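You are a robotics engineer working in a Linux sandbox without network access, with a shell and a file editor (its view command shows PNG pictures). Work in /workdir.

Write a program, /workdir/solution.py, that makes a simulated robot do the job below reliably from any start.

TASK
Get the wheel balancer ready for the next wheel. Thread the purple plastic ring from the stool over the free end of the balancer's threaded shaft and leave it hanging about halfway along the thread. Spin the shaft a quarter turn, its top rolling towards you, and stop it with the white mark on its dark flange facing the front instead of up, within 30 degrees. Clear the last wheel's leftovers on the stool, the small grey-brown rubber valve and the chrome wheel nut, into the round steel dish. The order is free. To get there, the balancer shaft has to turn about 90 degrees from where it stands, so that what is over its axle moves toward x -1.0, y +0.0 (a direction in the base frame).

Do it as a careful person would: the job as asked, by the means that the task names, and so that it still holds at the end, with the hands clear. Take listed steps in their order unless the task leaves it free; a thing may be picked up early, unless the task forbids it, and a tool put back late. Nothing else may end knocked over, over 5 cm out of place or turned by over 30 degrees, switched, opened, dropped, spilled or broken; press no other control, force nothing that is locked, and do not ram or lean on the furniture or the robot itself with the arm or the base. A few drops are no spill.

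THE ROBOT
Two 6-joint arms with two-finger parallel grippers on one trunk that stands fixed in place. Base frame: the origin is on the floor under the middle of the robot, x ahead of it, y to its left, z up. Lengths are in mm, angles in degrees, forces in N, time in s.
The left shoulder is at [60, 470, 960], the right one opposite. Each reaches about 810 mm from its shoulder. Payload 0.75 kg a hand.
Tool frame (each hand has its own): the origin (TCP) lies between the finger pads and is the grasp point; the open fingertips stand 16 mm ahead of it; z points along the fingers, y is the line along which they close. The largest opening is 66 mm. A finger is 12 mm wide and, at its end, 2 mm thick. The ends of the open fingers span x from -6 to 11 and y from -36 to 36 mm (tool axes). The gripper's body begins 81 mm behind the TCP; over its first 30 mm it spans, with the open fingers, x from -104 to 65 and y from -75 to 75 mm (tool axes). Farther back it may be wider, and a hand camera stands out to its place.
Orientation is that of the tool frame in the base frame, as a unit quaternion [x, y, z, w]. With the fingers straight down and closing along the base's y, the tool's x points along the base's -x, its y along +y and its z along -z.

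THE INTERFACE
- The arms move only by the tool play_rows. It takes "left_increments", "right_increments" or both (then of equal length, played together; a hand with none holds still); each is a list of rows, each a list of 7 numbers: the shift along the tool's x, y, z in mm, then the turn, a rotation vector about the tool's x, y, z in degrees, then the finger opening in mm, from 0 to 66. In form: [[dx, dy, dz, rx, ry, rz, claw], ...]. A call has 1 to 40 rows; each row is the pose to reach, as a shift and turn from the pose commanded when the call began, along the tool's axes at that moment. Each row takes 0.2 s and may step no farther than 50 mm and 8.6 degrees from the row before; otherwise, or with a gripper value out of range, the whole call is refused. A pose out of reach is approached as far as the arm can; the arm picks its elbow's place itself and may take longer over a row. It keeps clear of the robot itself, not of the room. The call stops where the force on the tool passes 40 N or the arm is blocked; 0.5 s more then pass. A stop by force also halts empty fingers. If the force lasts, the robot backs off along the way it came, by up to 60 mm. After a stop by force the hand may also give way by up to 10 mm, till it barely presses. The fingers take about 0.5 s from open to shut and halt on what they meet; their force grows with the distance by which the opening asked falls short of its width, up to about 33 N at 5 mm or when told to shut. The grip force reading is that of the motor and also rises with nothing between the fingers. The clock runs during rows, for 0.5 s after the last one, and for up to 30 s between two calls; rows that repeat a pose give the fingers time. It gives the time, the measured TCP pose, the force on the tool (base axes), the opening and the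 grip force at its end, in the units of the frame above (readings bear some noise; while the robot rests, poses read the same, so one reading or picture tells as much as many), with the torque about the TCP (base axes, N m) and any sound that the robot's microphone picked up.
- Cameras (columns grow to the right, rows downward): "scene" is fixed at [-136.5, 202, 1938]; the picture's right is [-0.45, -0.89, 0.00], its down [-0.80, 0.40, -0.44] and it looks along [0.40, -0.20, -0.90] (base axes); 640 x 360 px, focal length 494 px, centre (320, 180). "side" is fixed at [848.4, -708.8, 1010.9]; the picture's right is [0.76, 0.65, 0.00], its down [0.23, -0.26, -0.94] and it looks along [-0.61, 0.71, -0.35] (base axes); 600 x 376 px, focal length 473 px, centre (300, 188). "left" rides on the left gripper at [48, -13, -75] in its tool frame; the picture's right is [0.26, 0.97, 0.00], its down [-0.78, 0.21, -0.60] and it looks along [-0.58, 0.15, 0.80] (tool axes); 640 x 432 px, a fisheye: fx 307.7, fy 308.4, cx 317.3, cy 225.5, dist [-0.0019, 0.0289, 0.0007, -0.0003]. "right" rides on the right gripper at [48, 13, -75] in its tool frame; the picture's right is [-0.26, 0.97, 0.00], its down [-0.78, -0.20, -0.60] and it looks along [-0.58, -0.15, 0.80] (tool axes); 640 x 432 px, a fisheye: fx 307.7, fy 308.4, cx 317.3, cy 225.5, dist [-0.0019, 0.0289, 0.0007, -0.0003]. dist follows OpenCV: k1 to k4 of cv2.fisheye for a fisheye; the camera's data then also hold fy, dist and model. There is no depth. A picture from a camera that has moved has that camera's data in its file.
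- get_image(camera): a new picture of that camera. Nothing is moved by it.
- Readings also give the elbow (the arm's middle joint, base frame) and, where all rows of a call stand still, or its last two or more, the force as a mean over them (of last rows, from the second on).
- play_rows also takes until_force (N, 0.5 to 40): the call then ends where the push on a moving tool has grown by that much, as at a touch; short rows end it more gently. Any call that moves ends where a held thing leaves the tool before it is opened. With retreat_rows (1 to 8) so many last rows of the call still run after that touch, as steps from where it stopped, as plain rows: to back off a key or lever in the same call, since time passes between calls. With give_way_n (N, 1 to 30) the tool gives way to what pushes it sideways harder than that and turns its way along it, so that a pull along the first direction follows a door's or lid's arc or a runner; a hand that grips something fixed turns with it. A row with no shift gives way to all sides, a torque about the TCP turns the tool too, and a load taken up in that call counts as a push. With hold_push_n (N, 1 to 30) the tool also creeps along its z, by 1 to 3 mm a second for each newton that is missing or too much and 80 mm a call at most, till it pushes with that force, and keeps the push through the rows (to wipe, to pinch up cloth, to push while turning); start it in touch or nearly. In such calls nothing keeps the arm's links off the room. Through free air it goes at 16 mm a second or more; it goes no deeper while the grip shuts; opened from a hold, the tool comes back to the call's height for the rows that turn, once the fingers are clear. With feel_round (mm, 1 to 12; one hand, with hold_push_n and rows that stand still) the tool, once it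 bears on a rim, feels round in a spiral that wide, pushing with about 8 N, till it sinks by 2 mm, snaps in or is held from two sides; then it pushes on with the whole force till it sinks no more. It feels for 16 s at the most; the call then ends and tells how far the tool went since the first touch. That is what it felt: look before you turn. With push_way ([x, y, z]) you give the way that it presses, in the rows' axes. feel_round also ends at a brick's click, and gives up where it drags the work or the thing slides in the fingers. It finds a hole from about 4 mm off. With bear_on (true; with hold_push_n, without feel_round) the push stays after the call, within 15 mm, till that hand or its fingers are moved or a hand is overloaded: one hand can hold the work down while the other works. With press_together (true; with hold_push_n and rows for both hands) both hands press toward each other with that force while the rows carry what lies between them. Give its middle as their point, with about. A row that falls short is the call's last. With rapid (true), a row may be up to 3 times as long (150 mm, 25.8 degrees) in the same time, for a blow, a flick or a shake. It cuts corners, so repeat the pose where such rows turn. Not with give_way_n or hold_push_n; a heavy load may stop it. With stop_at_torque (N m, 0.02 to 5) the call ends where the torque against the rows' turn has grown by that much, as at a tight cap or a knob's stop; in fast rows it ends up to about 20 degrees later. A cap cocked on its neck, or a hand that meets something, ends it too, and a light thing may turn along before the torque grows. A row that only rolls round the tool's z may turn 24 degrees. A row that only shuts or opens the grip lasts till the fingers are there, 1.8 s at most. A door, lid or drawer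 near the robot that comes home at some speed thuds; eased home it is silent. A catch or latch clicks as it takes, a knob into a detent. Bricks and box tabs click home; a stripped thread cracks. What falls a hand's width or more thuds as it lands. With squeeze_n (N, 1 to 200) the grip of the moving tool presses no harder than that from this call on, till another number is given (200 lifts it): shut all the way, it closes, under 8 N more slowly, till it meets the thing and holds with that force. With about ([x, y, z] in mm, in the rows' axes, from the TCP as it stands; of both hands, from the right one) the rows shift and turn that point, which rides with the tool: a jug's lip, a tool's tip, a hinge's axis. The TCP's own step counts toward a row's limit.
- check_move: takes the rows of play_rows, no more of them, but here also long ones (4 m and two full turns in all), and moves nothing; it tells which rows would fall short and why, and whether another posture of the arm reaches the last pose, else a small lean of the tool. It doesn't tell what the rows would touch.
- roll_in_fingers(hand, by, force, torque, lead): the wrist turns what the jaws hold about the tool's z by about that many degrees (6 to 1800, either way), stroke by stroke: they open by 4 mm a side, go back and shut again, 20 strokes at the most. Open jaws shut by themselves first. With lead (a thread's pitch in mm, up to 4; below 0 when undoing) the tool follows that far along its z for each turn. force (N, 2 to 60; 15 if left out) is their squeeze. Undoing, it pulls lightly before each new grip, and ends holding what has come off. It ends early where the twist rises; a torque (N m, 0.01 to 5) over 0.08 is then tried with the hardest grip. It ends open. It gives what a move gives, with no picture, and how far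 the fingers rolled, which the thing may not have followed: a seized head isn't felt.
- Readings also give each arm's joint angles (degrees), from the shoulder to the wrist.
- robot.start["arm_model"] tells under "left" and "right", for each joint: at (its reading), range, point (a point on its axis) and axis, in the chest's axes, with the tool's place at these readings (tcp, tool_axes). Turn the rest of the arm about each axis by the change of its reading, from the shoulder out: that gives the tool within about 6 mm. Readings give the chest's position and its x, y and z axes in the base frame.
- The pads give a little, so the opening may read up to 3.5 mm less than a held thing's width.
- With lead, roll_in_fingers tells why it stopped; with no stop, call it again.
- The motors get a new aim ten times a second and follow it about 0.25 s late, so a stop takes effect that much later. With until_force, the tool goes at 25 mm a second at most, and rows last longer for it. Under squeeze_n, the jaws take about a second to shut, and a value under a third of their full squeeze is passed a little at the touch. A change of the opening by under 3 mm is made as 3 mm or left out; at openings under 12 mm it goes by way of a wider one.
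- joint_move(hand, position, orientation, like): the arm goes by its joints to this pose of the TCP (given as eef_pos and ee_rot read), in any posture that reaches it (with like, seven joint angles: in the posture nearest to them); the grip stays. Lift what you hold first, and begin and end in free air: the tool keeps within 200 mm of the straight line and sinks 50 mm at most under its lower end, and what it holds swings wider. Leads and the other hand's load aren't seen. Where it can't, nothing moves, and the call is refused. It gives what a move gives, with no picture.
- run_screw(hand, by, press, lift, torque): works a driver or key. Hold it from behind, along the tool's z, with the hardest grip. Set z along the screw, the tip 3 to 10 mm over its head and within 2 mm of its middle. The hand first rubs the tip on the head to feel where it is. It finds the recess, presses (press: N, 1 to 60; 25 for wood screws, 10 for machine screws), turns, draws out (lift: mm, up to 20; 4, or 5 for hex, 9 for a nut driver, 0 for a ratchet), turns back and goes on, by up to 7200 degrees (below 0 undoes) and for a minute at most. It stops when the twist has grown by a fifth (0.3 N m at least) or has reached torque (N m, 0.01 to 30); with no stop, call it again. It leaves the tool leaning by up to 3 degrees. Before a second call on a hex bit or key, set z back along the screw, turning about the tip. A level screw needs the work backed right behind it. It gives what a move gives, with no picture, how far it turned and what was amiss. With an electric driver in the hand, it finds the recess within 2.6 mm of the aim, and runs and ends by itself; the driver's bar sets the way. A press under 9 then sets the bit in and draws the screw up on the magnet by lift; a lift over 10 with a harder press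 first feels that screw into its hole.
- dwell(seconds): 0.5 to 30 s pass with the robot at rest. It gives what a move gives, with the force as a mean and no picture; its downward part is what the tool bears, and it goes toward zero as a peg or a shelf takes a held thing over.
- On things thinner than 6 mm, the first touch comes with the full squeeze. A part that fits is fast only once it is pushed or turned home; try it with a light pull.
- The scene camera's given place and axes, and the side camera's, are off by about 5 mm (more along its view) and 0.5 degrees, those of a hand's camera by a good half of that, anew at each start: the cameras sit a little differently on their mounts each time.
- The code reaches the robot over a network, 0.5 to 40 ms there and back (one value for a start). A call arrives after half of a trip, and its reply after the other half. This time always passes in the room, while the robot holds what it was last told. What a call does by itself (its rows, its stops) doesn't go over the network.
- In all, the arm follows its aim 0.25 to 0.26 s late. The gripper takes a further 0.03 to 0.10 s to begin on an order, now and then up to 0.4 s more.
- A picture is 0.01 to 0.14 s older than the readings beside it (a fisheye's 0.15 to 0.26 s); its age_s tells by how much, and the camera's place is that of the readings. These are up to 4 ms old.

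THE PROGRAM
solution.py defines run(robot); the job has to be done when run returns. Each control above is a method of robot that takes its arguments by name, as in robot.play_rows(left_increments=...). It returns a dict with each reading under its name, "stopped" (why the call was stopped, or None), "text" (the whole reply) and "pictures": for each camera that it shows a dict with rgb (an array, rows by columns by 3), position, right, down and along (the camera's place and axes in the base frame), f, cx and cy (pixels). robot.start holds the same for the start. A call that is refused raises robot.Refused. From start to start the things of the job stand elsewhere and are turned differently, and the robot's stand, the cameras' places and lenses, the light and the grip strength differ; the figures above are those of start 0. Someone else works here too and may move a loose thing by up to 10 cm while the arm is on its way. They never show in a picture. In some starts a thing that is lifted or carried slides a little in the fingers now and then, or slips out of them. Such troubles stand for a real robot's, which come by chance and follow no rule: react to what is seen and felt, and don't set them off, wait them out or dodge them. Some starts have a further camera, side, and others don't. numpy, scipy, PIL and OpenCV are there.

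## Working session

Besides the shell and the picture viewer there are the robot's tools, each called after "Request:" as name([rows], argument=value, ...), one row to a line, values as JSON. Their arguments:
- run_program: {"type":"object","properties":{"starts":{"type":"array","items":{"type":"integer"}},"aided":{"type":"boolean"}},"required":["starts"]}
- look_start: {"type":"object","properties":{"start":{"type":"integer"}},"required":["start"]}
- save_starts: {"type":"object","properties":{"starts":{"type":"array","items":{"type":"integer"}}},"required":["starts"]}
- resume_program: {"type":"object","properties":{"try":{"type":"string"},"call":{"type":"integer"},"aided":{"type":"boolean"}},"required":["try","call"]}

Start 0 reads:
t: 0.0
left_eef_pos: [350.4, 46.1, 968.3]
left_ee_rot: [-0.003, 1.0, 0.005, -0.004]
left_wrist_force: [0.2, -0.1, 0.5]
left_torque: [0.08, 0.04, 0.01]
left_width: 65.9
left_finger_force: 0.0
left_joint angles: [55.5, 33.9, 0.0, 57.7, 0.1, 89.2, 55.8]
left_elbow: [182.9, 290.9, 1176.0]
right_eef_pos: [380.7, -388.0, 984.3]
right_ee_rot: [-0.001, 1.0, -0.002, -0.005]
right_wrist_force: [-0.3, -0.1, 0.6]
right_torque: [-0.03, -0.03, 0.01]
right_width: 65.9
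right_finger_force: 0.0
right_joint angles: [14.4, -2.9, 0.0, 108.1, -0.1, 75.5, 14.2]
right_elbow: [103.0, -459.1, 1263.0]
chest position: [0.1, -0.1, 960.0]
chest axes: [[1.0, 0.0, 0.0], [0.0, 1.0, 0.0], [0.0, 0.0, 1.0]]
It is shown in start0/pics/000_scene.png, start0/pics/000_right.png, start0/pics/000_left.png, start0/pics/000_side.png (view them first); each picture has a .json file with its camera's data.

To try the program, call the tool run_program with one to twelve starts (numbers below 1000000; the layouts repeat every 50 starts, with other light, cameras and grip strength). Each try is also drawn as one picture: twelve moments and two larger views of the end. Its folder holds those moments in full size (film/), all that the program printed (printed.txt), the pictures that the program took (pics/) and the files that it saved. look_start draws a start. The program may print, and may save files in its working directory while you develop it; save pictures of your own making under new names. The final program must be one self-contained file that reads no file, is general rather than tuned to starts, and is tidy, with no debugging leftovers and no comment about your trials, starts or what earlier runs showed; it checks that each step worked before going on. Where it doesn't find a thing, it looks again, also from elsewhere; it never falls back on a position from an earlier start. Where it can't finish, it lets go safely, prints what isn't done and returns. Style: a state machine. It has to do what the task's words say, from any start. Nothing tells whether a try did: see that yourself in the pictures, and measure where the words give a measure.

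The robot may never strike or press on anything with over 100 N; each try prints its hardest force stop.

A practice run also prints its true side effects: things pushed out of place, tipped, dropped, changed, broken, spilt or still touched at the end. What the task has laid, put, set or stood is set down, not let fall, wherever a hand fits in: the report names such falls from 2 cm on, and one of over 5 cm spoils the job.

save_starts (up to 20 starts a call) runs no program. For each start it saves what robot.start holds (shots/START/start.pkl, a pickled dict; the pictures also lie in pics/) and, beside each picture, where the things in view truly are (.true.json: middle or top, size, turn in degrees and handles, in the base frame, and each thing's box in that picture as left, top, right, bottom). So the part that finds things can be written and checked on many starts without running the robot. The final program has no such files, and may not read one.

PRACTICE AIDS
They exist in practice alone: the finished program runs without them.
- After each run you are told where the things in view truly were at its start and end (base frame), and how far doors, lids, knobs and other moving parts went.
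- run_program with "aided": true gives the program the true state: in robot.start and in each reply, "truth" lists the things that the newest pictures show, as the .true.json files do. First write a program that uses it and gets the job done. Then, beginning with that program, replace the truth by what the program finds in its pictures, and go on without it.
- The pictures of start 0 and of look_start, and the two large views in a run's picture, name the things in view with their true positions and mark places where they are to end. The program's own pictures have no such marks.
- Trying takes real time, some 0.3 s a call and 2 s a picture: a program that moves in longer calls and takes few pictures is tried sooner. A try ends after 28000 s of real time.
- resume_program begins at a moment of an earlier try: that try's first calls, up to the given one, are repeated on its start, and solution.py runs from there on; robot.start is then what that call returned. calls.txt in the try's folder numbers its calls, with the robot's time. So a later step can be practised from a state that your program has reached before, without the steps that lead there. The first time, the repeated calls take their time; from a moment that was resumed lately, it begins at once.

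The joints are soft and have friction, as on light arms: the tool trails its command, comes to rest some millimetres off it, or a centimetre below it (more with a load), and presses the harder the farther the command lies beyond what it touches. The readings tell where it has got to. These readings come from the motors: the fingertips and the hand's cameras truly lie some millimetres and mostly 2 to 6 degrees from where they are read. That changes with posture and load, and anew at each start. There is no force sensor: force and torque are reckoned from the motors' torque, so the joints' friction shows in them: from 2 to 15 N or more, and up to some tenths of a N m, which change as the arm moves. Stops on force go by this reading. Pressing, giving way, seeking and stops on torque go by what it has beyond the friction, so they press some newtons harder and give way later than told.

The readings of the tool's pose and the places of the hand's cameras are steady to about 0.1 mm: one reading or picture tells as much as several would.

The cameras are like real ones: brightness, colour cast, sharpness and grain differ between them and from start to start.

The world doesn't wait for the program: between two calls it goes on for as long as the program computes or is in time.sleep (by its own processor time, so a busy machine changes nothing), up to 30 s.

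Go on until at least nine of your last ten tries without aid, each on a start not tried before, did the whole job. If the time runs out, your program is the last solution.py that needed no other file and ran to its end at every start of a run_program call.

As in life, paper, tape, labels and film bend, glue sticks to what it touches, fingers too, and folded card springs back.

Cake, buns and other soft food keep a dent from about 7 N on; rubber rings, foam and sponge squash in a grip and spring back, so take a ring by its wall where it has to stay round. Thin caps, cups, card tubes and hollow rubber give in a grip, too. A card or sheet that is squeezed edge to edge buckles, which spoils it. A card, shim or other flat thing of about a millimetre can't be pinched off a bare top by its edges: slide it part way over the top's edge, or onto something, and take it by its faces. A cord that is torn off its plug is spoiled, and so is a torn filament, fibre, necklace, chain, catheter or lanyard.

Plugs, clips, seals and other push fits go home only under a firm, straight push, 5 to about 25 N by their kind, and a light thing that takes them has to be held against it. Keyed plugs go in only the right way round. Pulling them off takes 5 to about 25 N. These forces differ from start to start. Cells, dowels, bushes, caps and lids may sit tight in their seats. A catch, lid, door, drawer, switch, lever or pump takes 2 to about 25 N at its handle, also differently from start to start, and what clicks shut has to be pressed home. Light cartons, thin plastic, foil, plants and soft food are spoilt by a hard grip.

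```bash
cd /workdir; ls -laR . | head -50; cat start0/pics/*.json; nproc; python3 -V; pip list 2>/dev/null | head -50
```

```text
.:
total 16
drwxr-xr-x  4 agent agent 4096 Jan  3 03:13 .
drwxr-xr-x 22 root  root  4096 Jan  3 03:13 ..
drwxr-xr-x  2 agent agent 4096 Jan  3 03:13 pics
drwxr-xr-x  3 agent agent 4096 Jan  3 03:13 start0

./pics:
total 8
drwxr-xr-x 2 agent agent 4096 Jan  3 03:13 .
drwxr-xr-x 4 agent agent 4096 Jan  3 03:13 ..

./start0:
total 12
drwxr-xr-x 3 agent agent 4096 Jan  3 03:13 .
drwxr-xr-x 4 agent agent 4096 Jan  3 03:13 ..
drwxr-xr-x 2 agent agent 4096 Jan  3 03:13 pics

./start0/pics:
total 1364
drwxr-xr-x 2 agent agent   4096 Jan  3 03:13 .
drwxr-xr-x 3 agent agent   4096 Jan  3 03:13 ..
-rw-r--r-- 1 agent agent    272 Jan  1  1970 000_left.json
-rw-r--r-- 1 agent agent 372823 Jan  1  1970 000_left.png
-rw-r--r-- 1 agent agent    273 Jan  1  1970 000_right.json
-rw-r--r-- 1 agent agent 327701 Jan  1  1970 000_right.png
-rw-r--r-- 1 agent agent    195 Jan  1  1970 000_scene.json
-rw-r--r-- 1 agent agent 352898 Jan  1  1970 000_scene.png
-rw-r--r-- 1 agent agent    195 Jan  1  1970 000_side.json
-rw-r--r-- 1 agent agent 306145 Jan  1  1970 000_side.png
{"position": [303.0, 32.2, 1044.2], "right": [-0.2625, 0.9649, 0.0131], "down": [0.7803, 0.2042, 0.5912], "along": [0.5678, 0.1655, -0.8064], "f": 307.7, "cx": 317.3, "cy": 225.5, "fy": 308.4, "dist": [-0.0019, 0.0289, 0.0007, -0.0003], "model": "fisheye", "age_s": 0.226}{"position": [333.7, -375.6, 1059.9], "right": [0.2521, 0.9676, -0.006], "down": [0.7837, -0.2005, 0.588], "along": [0.5677, -0.153, -0.8089], "f": 307.7, "cx": 317.3, "cy": 225.5, "fy": 308.4, "dist": [-0.0019, 0.0289, 0.0007, -0.0003], "model": "fisheye", "age_s": 0.223}{"position": [-136.5, 202.0, 1938.0], "right": [-0.4463, -0.8949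, 0.0], "down": [-0.8019, 0.4, -0.4438], "along": [0.3972, -0.1981, -0.8961], "f": 494.5, "cx": 320.0, "cy": 180.0, "age_s": 0.062}{"position": [848.4, -708.8, 1010.9], "right": [0.7596, 0.6504, 0.0], "down": [0.2264, -0.2644, -0.9374], "along": [-0.6097, 0.7121, -0.3481], "f": 472.8, "cx": 300.0, "cy": 188.0, "age_s": 0.04}2
Python 3.13.15
```

View /workdir/start0/pics/000_scene.png

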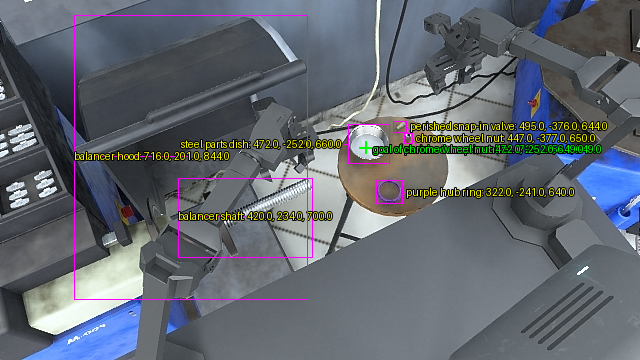

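View /workdir/start0/pics/000_side.png

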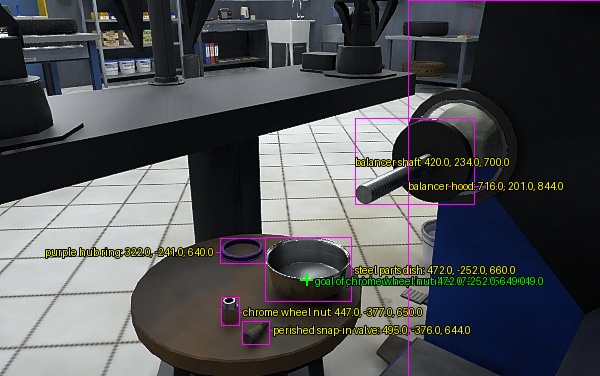

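View /workdir/start0/pics/000_left.png

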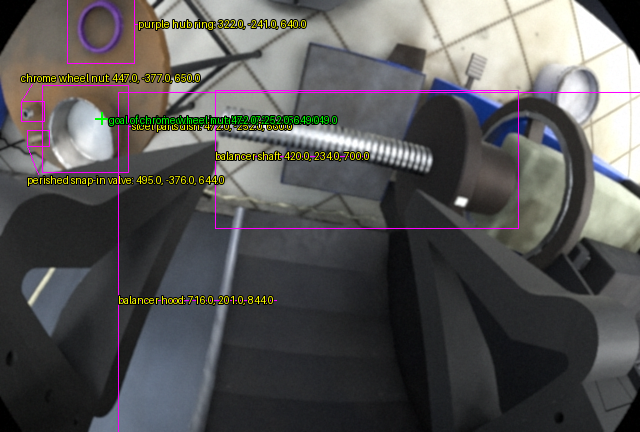

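View /workdir/start0/pics/000_right.png

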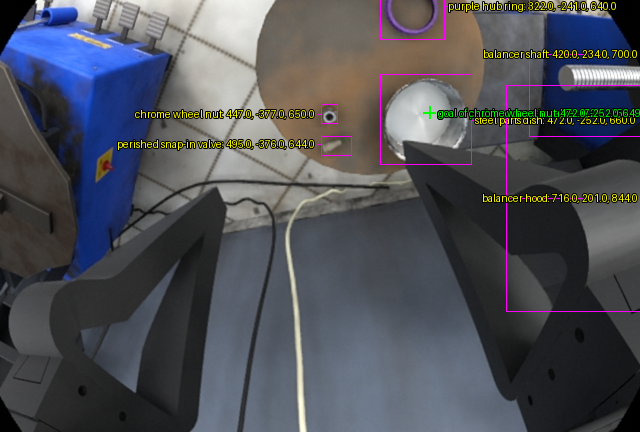

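Request:
save_starts(starts=[0,1,2,3,4,5,6,7,8,9,10,11,12,13,14,15,16,17,18,19])

```text
shots/0: start.pkl, pics/000_scene.true.json, pics/000_right.true.json, pics/000_left.true.json, pics/000_side.true.json
shots/1: start.pkl, pics/000_scene.true.json, pics/000_right.true.json, pics/000_left.true.json, pics/000_side.true.json
shots/2: start.pkl, pics/000_scene.true.json, pics/000_right.true.json, pics/000_left.true.json, pics/000_side.true.json
shots/3: start.pkl, pics/000_scene.true.json, pics/000_right.true.json, pics/000_left.true.json, pics/000_side.true.json
shots/4: start.pkl, pics/000_scene.true.json, pics/000_right.true.json, pics/000_left.true.json, pics/000_side.true.json
shots/5: start.pkl, pics/000_scene.true.json, pics/000_right.true.json, pics/000_left.true.json, pics/000_side.true.json
shots/6: start.pkl, pics/000_scene.true.json, pics/000_right.true.json, pics/000_left.true.json, pics/000_side.true.json
shots/7: start.pkl, pics/000_scene.true.json, pics/000_right.true.json, pics/000_left.true.json, pics/000_side.true.json
shots/8: start.pkl, pics/000_scene.true.json, pics/000_right.true.json, pics/000_left.true.json, pics/000_side.true.json
shots/9: start.pkl, pics/000_scene.true.json, pics/000_right.true.json, pics/000_left.true.json, pics/000_side.true.json
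shots/10: start.pkl, pics/000_scene.true.json, pics/000_right.true.json, pics/000_left.true.json, pics/000_side.true.json
shots/11: start.pkl, pics/000_scene.true.json, pics/000_right.true.json, pics/000_left.true.json, pics/000_side.true.json
shots/12: start.pkl, pics/000_scene.true.json, pics/000_right.true.json, pics/000_left.true.json, pics/000_side.true.json
shots/13: start.pkl, pics/000_scene.true.json, pics/000_right.true.json, pics/000_left.true.json, pics/000_side.true.json
shots/14: start.pkl, pics/000_scene.true.json, pics/000_right.true.json, pics/000_left.true.json, pics/000_side.true.json
shots/15: start.pkl, pics/000_scene.true.json, pics/000_right.true.json, pics/000_left.true.json, pics/000_side.true.json
shots/16: start.pkl, pics/000_scene.true.json, pics/000_right.true.json, pics/000_left.true.json, pics/000_side.true.json
shots/17: start.pkl, pics/000_scene.true.json, pics/000_right.true.json, pics/000_left.true.json, pics/000_side.true.json
shots/18: start.pkl, pics/000_scene.true.json, pics/000_right.true.json, pics/000_left.true.json, pics/000_side.true.json
shots/19: start.pkl, pics/000_scene.true.json, pics/000_right.true.json, pics/000_left.true.json, pics/000_side.true.json
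```

Request:
save_starts(starts=[20,21,22,23,24,25,26,27,28,29,30,31,32,33,34,35,36,37,38,39])

```text
shots/20: start.pkl, pics/000_scene.true.json, pics/000_right.true.json, pics/000_left.true.json, pics/000_side.true.json
shots/21: start.pkl, pics/000_scene.true.json, pics/000_right.true.json, pics/000_left.true.json, pics/000_side.true.json
shots/22: start.pkl, pics/000_scene.true.json, pics/000_right.true.json, pics/000_left.true.json, pics/000_side.true.json
shots/23: start.pkl, pics/000_scene.true.json, pics/000_right.true.json, pics/000_left.true.json, pics/000_side.true.json
shots/24: start.pkl, pics/000_scene.true.json, pics/000_right.true.json, pics/000_left.true.json, pics/000_side.true.json
shots/25: start.pkl, pics/000_scene.true.json, pics/000_right.true.json, pics/000_left.true.json, pics/000_side.true.json
shots/26: start.pkl, pics/000_scene.true.json, pics/000_right.true.json, pics/000_left.true.json, pics/000_side.true.json
shots/27: start.pkl, pics/000_scene.true.json, pics/000_right.true.json, pics/000_left.true.json, pics/000_side.true.json
shots/28: start.pkl, pics/000_scene.true.json, pics/000_right.true.json, pics/000_left.true.json, pics/000_side.true.json
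shots/29: start.pkl, pics/000_scene.true.json, pics/000_right.true.json, pics/000_left.true.json, pics/000_side.true.json
shots/30: start.pkl, pics/000_scene.true.json, pics/000_right.true.json, pics/000_left.true.json, pics/000_side.true.json
shots/31: start.pkl, pics/000_scene.true.json, pics/000_right.true.json, pics/000_left.true.json, pics/000_side.true.json
shots/32: start.pkl, pics/000_scene.true.json, pics/000_right.true.json, pics/000_left.true.json, pics/000_side.true.json
shots/33: start.pkl, pics/000_scene.true.json, pics/000_right.true.json, pics/000_left.true.json, pics/000_side.true.json
shots/34: start.pkl, pics/000_scene.true.json, pics/000_right.true.json, pics/000_left.true.json, pics/000_side.true.json
shots/35: start.pkl, pics/000_scene.true.json, pics/000_right.true.json, pics/000_left.true.json, pics/000_side.true.json
shots/36: start.pkl, pics/000_scene.true.json, pics/000_right.true.json, pics/000_left.true.json, pics/000_side.true.json
shots/37: start.pkl, pics/000_scene.true.json, pics/000_right.true.json, pics/000_left.true.json, pics/000_side.true.json
shots/38: start.pkl, pics/000_scene.true.json, pics/000_right.true.json, pics/000_left.true.json, pics/000_side.true.json
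shots/39: start.pkl, pics/000_scene.true.json, pics/000_right.true.json, pics/000_left.true.json, pics/000_side.true.json
```

```bash
cd /workdir; ls -R shots/0; for c in scene right left side; do cat shots/0/pics/000_$c.true.json; echo; done; python3 -c "
import pickle
s=pickle.load(open('shots/0/start.pkl','rb'))
for k,v in s.items():
    if k=='pictures':
        for c,p in v.items(): print(c,{kk:(vv if kk!='rgb' else vv.shape) for kk,vv in p.items()})
    else: print(k,':',v)
"; python3 -c "import cv2,scipy,numpy;print(cv2.__version__,scipy.__version__,numpy.__version__)"; python3 -c "import matplotlib"
```

```text
shots/0:
pics
start.pkl

shots/0/pics:
000_left.json
000_left.png
000_left.true.json
000_right.json
000_right.png
000_right.true.json
000_scene.json
000_scene.png
000_scene.true.json
000_side.json
000_side.png
000_side.true.json
{"time_s": 0.0, "things": [{"name": "purple hub ring", "centre": [322.0, -241.0, 640.0], "size": [71.0, 62.0, 9.0], "yaw": 135.0, "tilt": 0, "foot_top_z": [635.0, 644.0], "box": [376, 180, 402, 203]}, {"name": "balancer shaft thread", "top": [420.0, 90.0, 718.0], "size": [20.0, 240.0], "yaw": 0.0}, {"name": "balancer shaft", "centre": [420.0, 234.0, 700.0], "moves": "turns", "axis": [0.0, -1.0, 0.0], "pivot": [420.0, 260.0, 700.0], "now": 0.0, "shut_open": [0.0, 360.0], "box": [178, 178, 312, 257]}, {"name": "perished snap-in valve", "centre": [495.0, -376.0, 644.0], "size": [18.0, 44.0, 18.0], "yaw": -169.0, "tilt": 0, "foot_top_z": [635.0, 653.0], "box": [393, 121, 406, 132]}, {"name": "top dish", "top": [472.0, -252.0, 649.0], "size": [74.0, 74.0], "yaw": -7.0}, {"name": "chrome wheel nut", "centre": [447.0, -377.0, 650.0], "size": [22.0, 19.0, 30.0], "yaw": -44.0, "tilt": 0, "foot_top_z": [635.0, 665.0], "box": [404, 133, 412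, 143]}, {"name": "steel parts dish", "centre": [472.0, -252.0, 660.0], "size": [120.0, 117.0, 50.0], "yaw": -7.0, "tilt": 0, "foot_top_z": [635.0, 685.0], "box": [348, 124, 389, 163]}, {"name": "balancer hood", "centre": [716.0, 201.0, 844.0], "handles": [[454.0, 150.0, 1185.0]], "moves": "turns", "axis": [0.0, 1.0, 0.0], "pivot": [420.0, 360.0, 700.0], "now": 72.0, "shut_open": [0.0, 72.0], "box": [74, 15, 307, 299]}]}
{"time_s": 0.0, "things": [{"name": "purple hub ring", "centre": [322.0, -241.0, 640.0], "size": [71.0, 62.0, 9.0], "yaw": 135.0, "tilt": 0, "foot_top_z": [635.0, 644.0], "box": [380, -22, 444, 39]}, {"name": "balancer shaft thread", "top": [420.0, 90.0, 718.0], "size": [20.0, 240.0], "yaw": 0.0}, {"name": "balancer shaft", "centre": [420.0, 234.0, 700.0], "moves": "turns", "axis": [0.0, -1.0, 0.0], "pivot": [420.0, 260.0, 700.0], "now": 0.0, "shut_open": [0.0, 360.0], "box": [529, -23, 676, 136]}, {"name": "perished snap-in valve", "centre": [495.0, -376.0, 644.0], "size": [18.0, 44.0, 18.0], "yaw": -169.0, "tilt": 0, "foot_top_z": [635.0, 653.0], "box": [321, 136, 351, 155]}, {"name": "top dish", "top": [472.0, -252.0, 649.0], "size": [74.0, 74.0], "yaw": -7.0}, {"name": "chrome wheel nut", "centre": [447.0, -377.0, 650.0], "size": [22.0, 19.0, 30.0], "yaw": -44.0, "tilt": 0, "foot_top_z": [635.0, 665.0], "box": [321, 104, 337, 123]}, {"name": "steel parts dish", "centre": [472.0, -252.0, 660.0], "size": [120.0, 117.0, 50.0], "yaw": -7.0, "tilt": 0, "foot_top_z": [635.0, 685.0], "box": [380, 74, 471, 164]}, {"name": "balancer hood", "centre": [716.0, 201.0, 844.0], "handles": [[454.0, 150.0, 1185.0]], "moves": "turns", "axis": [0.0, 1.0, 0.0], "pivot": [420.0, 360.0, 700.0], "now": 72.0, "shut_open": [0.0, 72.0], "box": [506, 85, 680, 311]}]}
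{"time_s": 0.0, "things": [{"name": "purple hub ring", "centre": [322.0, -241.0, 640.0], "size": [71.0, 62.0, 9.0], "yaw": 135.0, "tilt": 0, "foot_top_z": [635.0, 644.0], "box": [67, -10, 134, 63]}, {"name": "balancer shaft thread", "top": [420.0, 90.0, 718.0], "size": [20.0, 240.0], "yaw": 0.0}, {"name": "balancer shaft", "centre": [420.0, 234.0, 700.0], "moves": "turns", "axis": [0.0, -1.0, 0.0], "pivot": [420.0, 260.0, 700.0], "now": 0.0, "shut_open": [0.0, 360.0], "box": [215, 90, 518, 228]}, {"name": "perished snap-in valve", "centre": [495.0, -376.0, 644.0], "size": [18.0, 44.0, 18.0], "yaw": -169.0, "tilt": 0, "foot_top_z": [635.0, 653.0], "box": [27, 130, 49, 146]}, {"name": "top dish", "top": [472.0, -252.0, 649.0], "size": [74.0, 74.0], "yaw": -7.0}, {"name": "chrome wheel nut", "centre": [447.0, -377.0, 650.0], "size": [22.0, 19.0, 30.0], "yaw": -44.0, "tilt": 0, "foot_top_z": [635.0, 665.0], "box": [21, 101, 44, 121]}, {"name": "steel parts dish", "centre": [472.0, -252.0, 660.0], "size": [120.0, 117.0, 50.0], "yaw": -7.0, "tilt": 0, "foot_top_z": [635.0, 685.0], "box": [42, 85, 128, 172]}, {"name": "balancer hood", "centre": [716.0, 201.0, 844.0], "handles": [[454.0, 150.0, 1185.0]], "moves": "turns", "axis": [0.0, 1.0, 0.0], "pivot": [420.0, 360.0, 700.0], "now": 72.0, "shut_open": [0.0, 72.0], "box": [118, 92, 676, 512]}]}
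{"time_s": 0.0, "things": [{"name": "purple hub ring", "centre": [322.0, -241.0, 640.0], "size": [71.0, 62.0, 9.0], "yaw": 135.0, "tilt": 0, "foot_top_z": [635.0, 644.0], "box": [220, 238, 265, 263]}, {"name": "balancer shaft thread", "top": [420.0, 90.0, 718.0], "size": [20.0, 240.0], "yaw": 0.0}, {"name": "balancer shaft", "centre": [420.0, 234.0, 700.0], "moves": "turns", "axis": [0.0, -1.0, 0.0], "pivot": [420.0, 260.0, 700.0], "now": 0.0, "shut_open": [0.0, 360.0], "box": [355, 118, 474, 204]}, {"name": "perished snap-in valve", "centre": [495.0, -376.0, 644.0], "size": [18.0, 44.0, 18.0], "yaw": -169.0, "tilt": 0, "foot_top_z": [635.0, 653.0], "box": [242, 321, 269, 344]}, {"name": "top dish", "top": [472.0, -252.0, 649.0], "size": [74.0, 74.0], "yaw": -7.0}, {"name": "chrome wheel nut", "centre": [447.0, -377.0, 650.0], "size": [22.0, 19.0, 30.0], "yaw": -44.0, "tilt": 0, "foot_top_z": [635.0, 665.0], "box": [221, 297, 239, 325]}, {"name": "steel parts dish", "centre": [472.0, -252.0, 660.0], "size": [120.0, 117.0, 50.0], "yaw": -7.0, "tilt": 0, "foot_top_z": [635.0, 685.0], "box": [265, 237, 351, 301]}, {"name": "balancer hood", "centre": [716.0, 201.0, 844.0], "handles": [[454.0, 150.0, 1185.0]], "moves": "turns", "axis": [0.0, 1.0, 0.0], "pivot": [420.0, 360.0, 700.0], "now": 72.0, "shut_open": [0.0, 72.0], "box": [408, 0, 600, 376]}]}
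stopped : None
text : t: 0.0
left_eef_pos: [350.4, 46.1, 968.3]
left_ee_rot: [-0.003, 1.0, 0.005, -0.004]
left_wrist_force: [0.2, -0.1, 0.5]
left_torque: [0.08, 0.04, 0.01]
left_width: 65.9
left_finger_force: 0.0
left_joint angles: [55.5, 33.9, 0.0, 57.7, 0.1, 89.2, 55.8]
left_elbow: [182.9, 290.9, 1176.0]
right_eef_pos: [380.7, -388.0, 984.3]
right_ee_rot: [-0.001, 1.0, -0.002, -0.005]
right_wrist_force: [-0.3, -0.1, 0.6]
right_torque: [-0.03, -0.03, 0.01]
right_width: 65.9
right_finger_force: 0.0
right_joint angles: [14.4, -2.9, 0.0, 108.1, -0.1, 75.5, 14.2]
right_elbow: [103.0, -459.1, 1263.0]
chest position: [0.1, -0.1, 960.0]
chest axes: [[1.0, 0.0, 0.0], [0.0, 1.0, 0.0], [0.0, 0.0, 1.0]]
t : 0.0
left_eef_pos : [350.4, 46.1, 968.3]
left_ee_rot : [-0.003, 1.0, 0.005, -0.004]
left_wrist_force : [0.2, -0.1, 0.5]
left_torque : [0.08, 0.04, 0.01]
left_width : 65.9
left_finger_force : 0.0
left_joint angles : [55.5, 33.9, 0.0, 57.7, 0.1, 89.2, 55.8]
left_elbow : [182.9, 290.9, 1176.0]
right_eef_pos : [380.7, -388.0, 984.3]
right_ee_rot : [-0.001, 1.0, -0.002, -0.005]
right_wrist_force : [-0.3, -0.1, 0.6]
right_torque : [-0.03, -0.03, 0.01]
right_width : 65.9
right_finger_force : 0.0
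right_joint angles : [14.4, -2.9, 0.0, 108.1, -0.1, 75.5, 14.2]
right_elbow : [103.0, -459.1, 1263.0]
chest position : [0.1, -0.1, 960.0]
chest axes : [[1.0, 0.0, 0.0], [0.0, 1.0, 0.0], [0.0, 0.0, 1.0]]
scene {'position': array([-136.5,  202. , 1938. ]), 'right': array([-0.4463, -0.8949,  0.    ]), 'down': array([-0.8019,  0.4   , -0.4438]), 'along': array([ 0.3972, -0.1981, -0.8961]), 'f': 494.5, 'cx': 320.0, 'cy': 180.0, 'age_s': 0.062, 'rgb': (360, 640, 3)}
right {'position': array([ 333.7, -375.6, 1059.9]), 'right': array([ 0.2521,  0.9676, -0.006 ]), 'down': array([ 0.7837, -0.2005,  0.588 ]), 'along': array([ 0.5677, -0.153 , -0.8089]), 'f': 307.7, 'cx': 317.3, 'cy': 225.5, 'fy': 308.4, 'dist': array([-0.0019,  0.0289,  0.0007, -0.0003]), 'model': 'fisheye', 'age_s': 0.223, 'rgb': (432, 640, 3)}
left {'position': array([ 303. ,   32.2, 1044.2]), 'right': array([-0.2625,  0.9649,  0.0131]), 'down': array([0.7803, 0.2042, 0.5912]), 'along': array([ 0.5678,  0.1655, -0.8064]), 'f': 307.7, 'cx': 317.3, 'cy': 225.5, 'fy': 308.4, 'dist': array([-0.0019,  0.0289,  0.0007, -0.0003]), 'model': 'fisheye', 'age_s': 0.226, 'rgb': (432, 640, 3)}
side {'position': array([ 848.4, -708.8, 1010.9]), 'right': array([0.7596, 0.6504, 0.    ]), 'down': array([ 0.2264, -0.2644, -0.9374]), 'along': array([-0.6097,  0.7121, -0.3481]), 'f': 472.8, 'cx': 300.0, 'cy': 188.0, 'age_s': 0.04, 'rgb': (376, 600, 3)}
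arm_model : {'left': {'at': [55.53, 33.86, 0.0, 57.68, 0.14, 89.23, 55.76], 'range': [[-175.0, 175.0], [-104.0, 70.0], [0.0, 0.0], [2.0, 178.0], [-175.0, 175.0], [-105.0, 126.0], [-175.0, 175.0]], 'point': [[60.0, 470.0, -48.0], [60.0, 470.0, 0.0], [60.0, 470.0, 0.0], [182.6, 291.4, 215.9], [295.8, 126.6, 210.6], [352.3, 44.2, 207.9], [351.3, 45.2, 103.1]], 'axis': [[0.0, 0.0, -1.0], [0.8244, 0.566, 0.0], [0.0, 0.0, 0.0], [0.8244, 0.566, 0.0], [-0.5658, 0.8241, 0.0269], [0.8244, 0.566, -0.0024], [0.0097, -0.0098, 0.9999]], 'slides': [False, False, False, False, False, False, False], 'tcp': [350.5, 46.1, 8.1], 'tool_axes': [[-1.0, -0.0048, 0.0088], [-0.0048, 0.9999, 0.0098], [-0.0089, 0.0098, -0.9999]]}, 'right': {'at': [14.35, -2.92, 0.0, 108.12, -0.06, 75.53, 14.2], 'range': [[-175.0, 175.0], [-104.0, 70.0], [0.0, 0.0], [2.0, 178.0], [-175.0, 175.0], [-105.0, 126.0], [-175.0, 175.0]], 'point': [[60.0, -470.0, -48.1], [60.0, -470.0, 0.0], [60.0, -470.0, 0.0], [102.8, -459.0, 302.6], [289.8, -411.2, 250.2], [383.3, -387.3, 224.0], [382.0, -387.7, 119.3]], 'axis': [[0.0, 0.0, 1.0], [-0.2479, 0.9688, 0.0], [0.0, 0.0, 0.0], [-0.2479, 0.9688, 0.0], [0.9349, 0.2392, -0.2622], [-0.2482, 0.9687, -0.0011], [-0.0121, -0.0042, -0.9999]], 'slides': [False, False, False, False, False, False, False], 'tcp': [380.9, -388.1, 24.3], 'tool_axes': [[-0.9999, -0.0022, 0.0113], [-0.0022, 1.0, -0.0042], [-0.0113, -0.0042, -0.9999]]}}
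4.12.0 1.16.1 2.3.5Traceback (most recent call last):
  File "<string>", line 1, in <module>
    import matplotlib
ModuleNotFoundError: No module named 'matplotlib'
```

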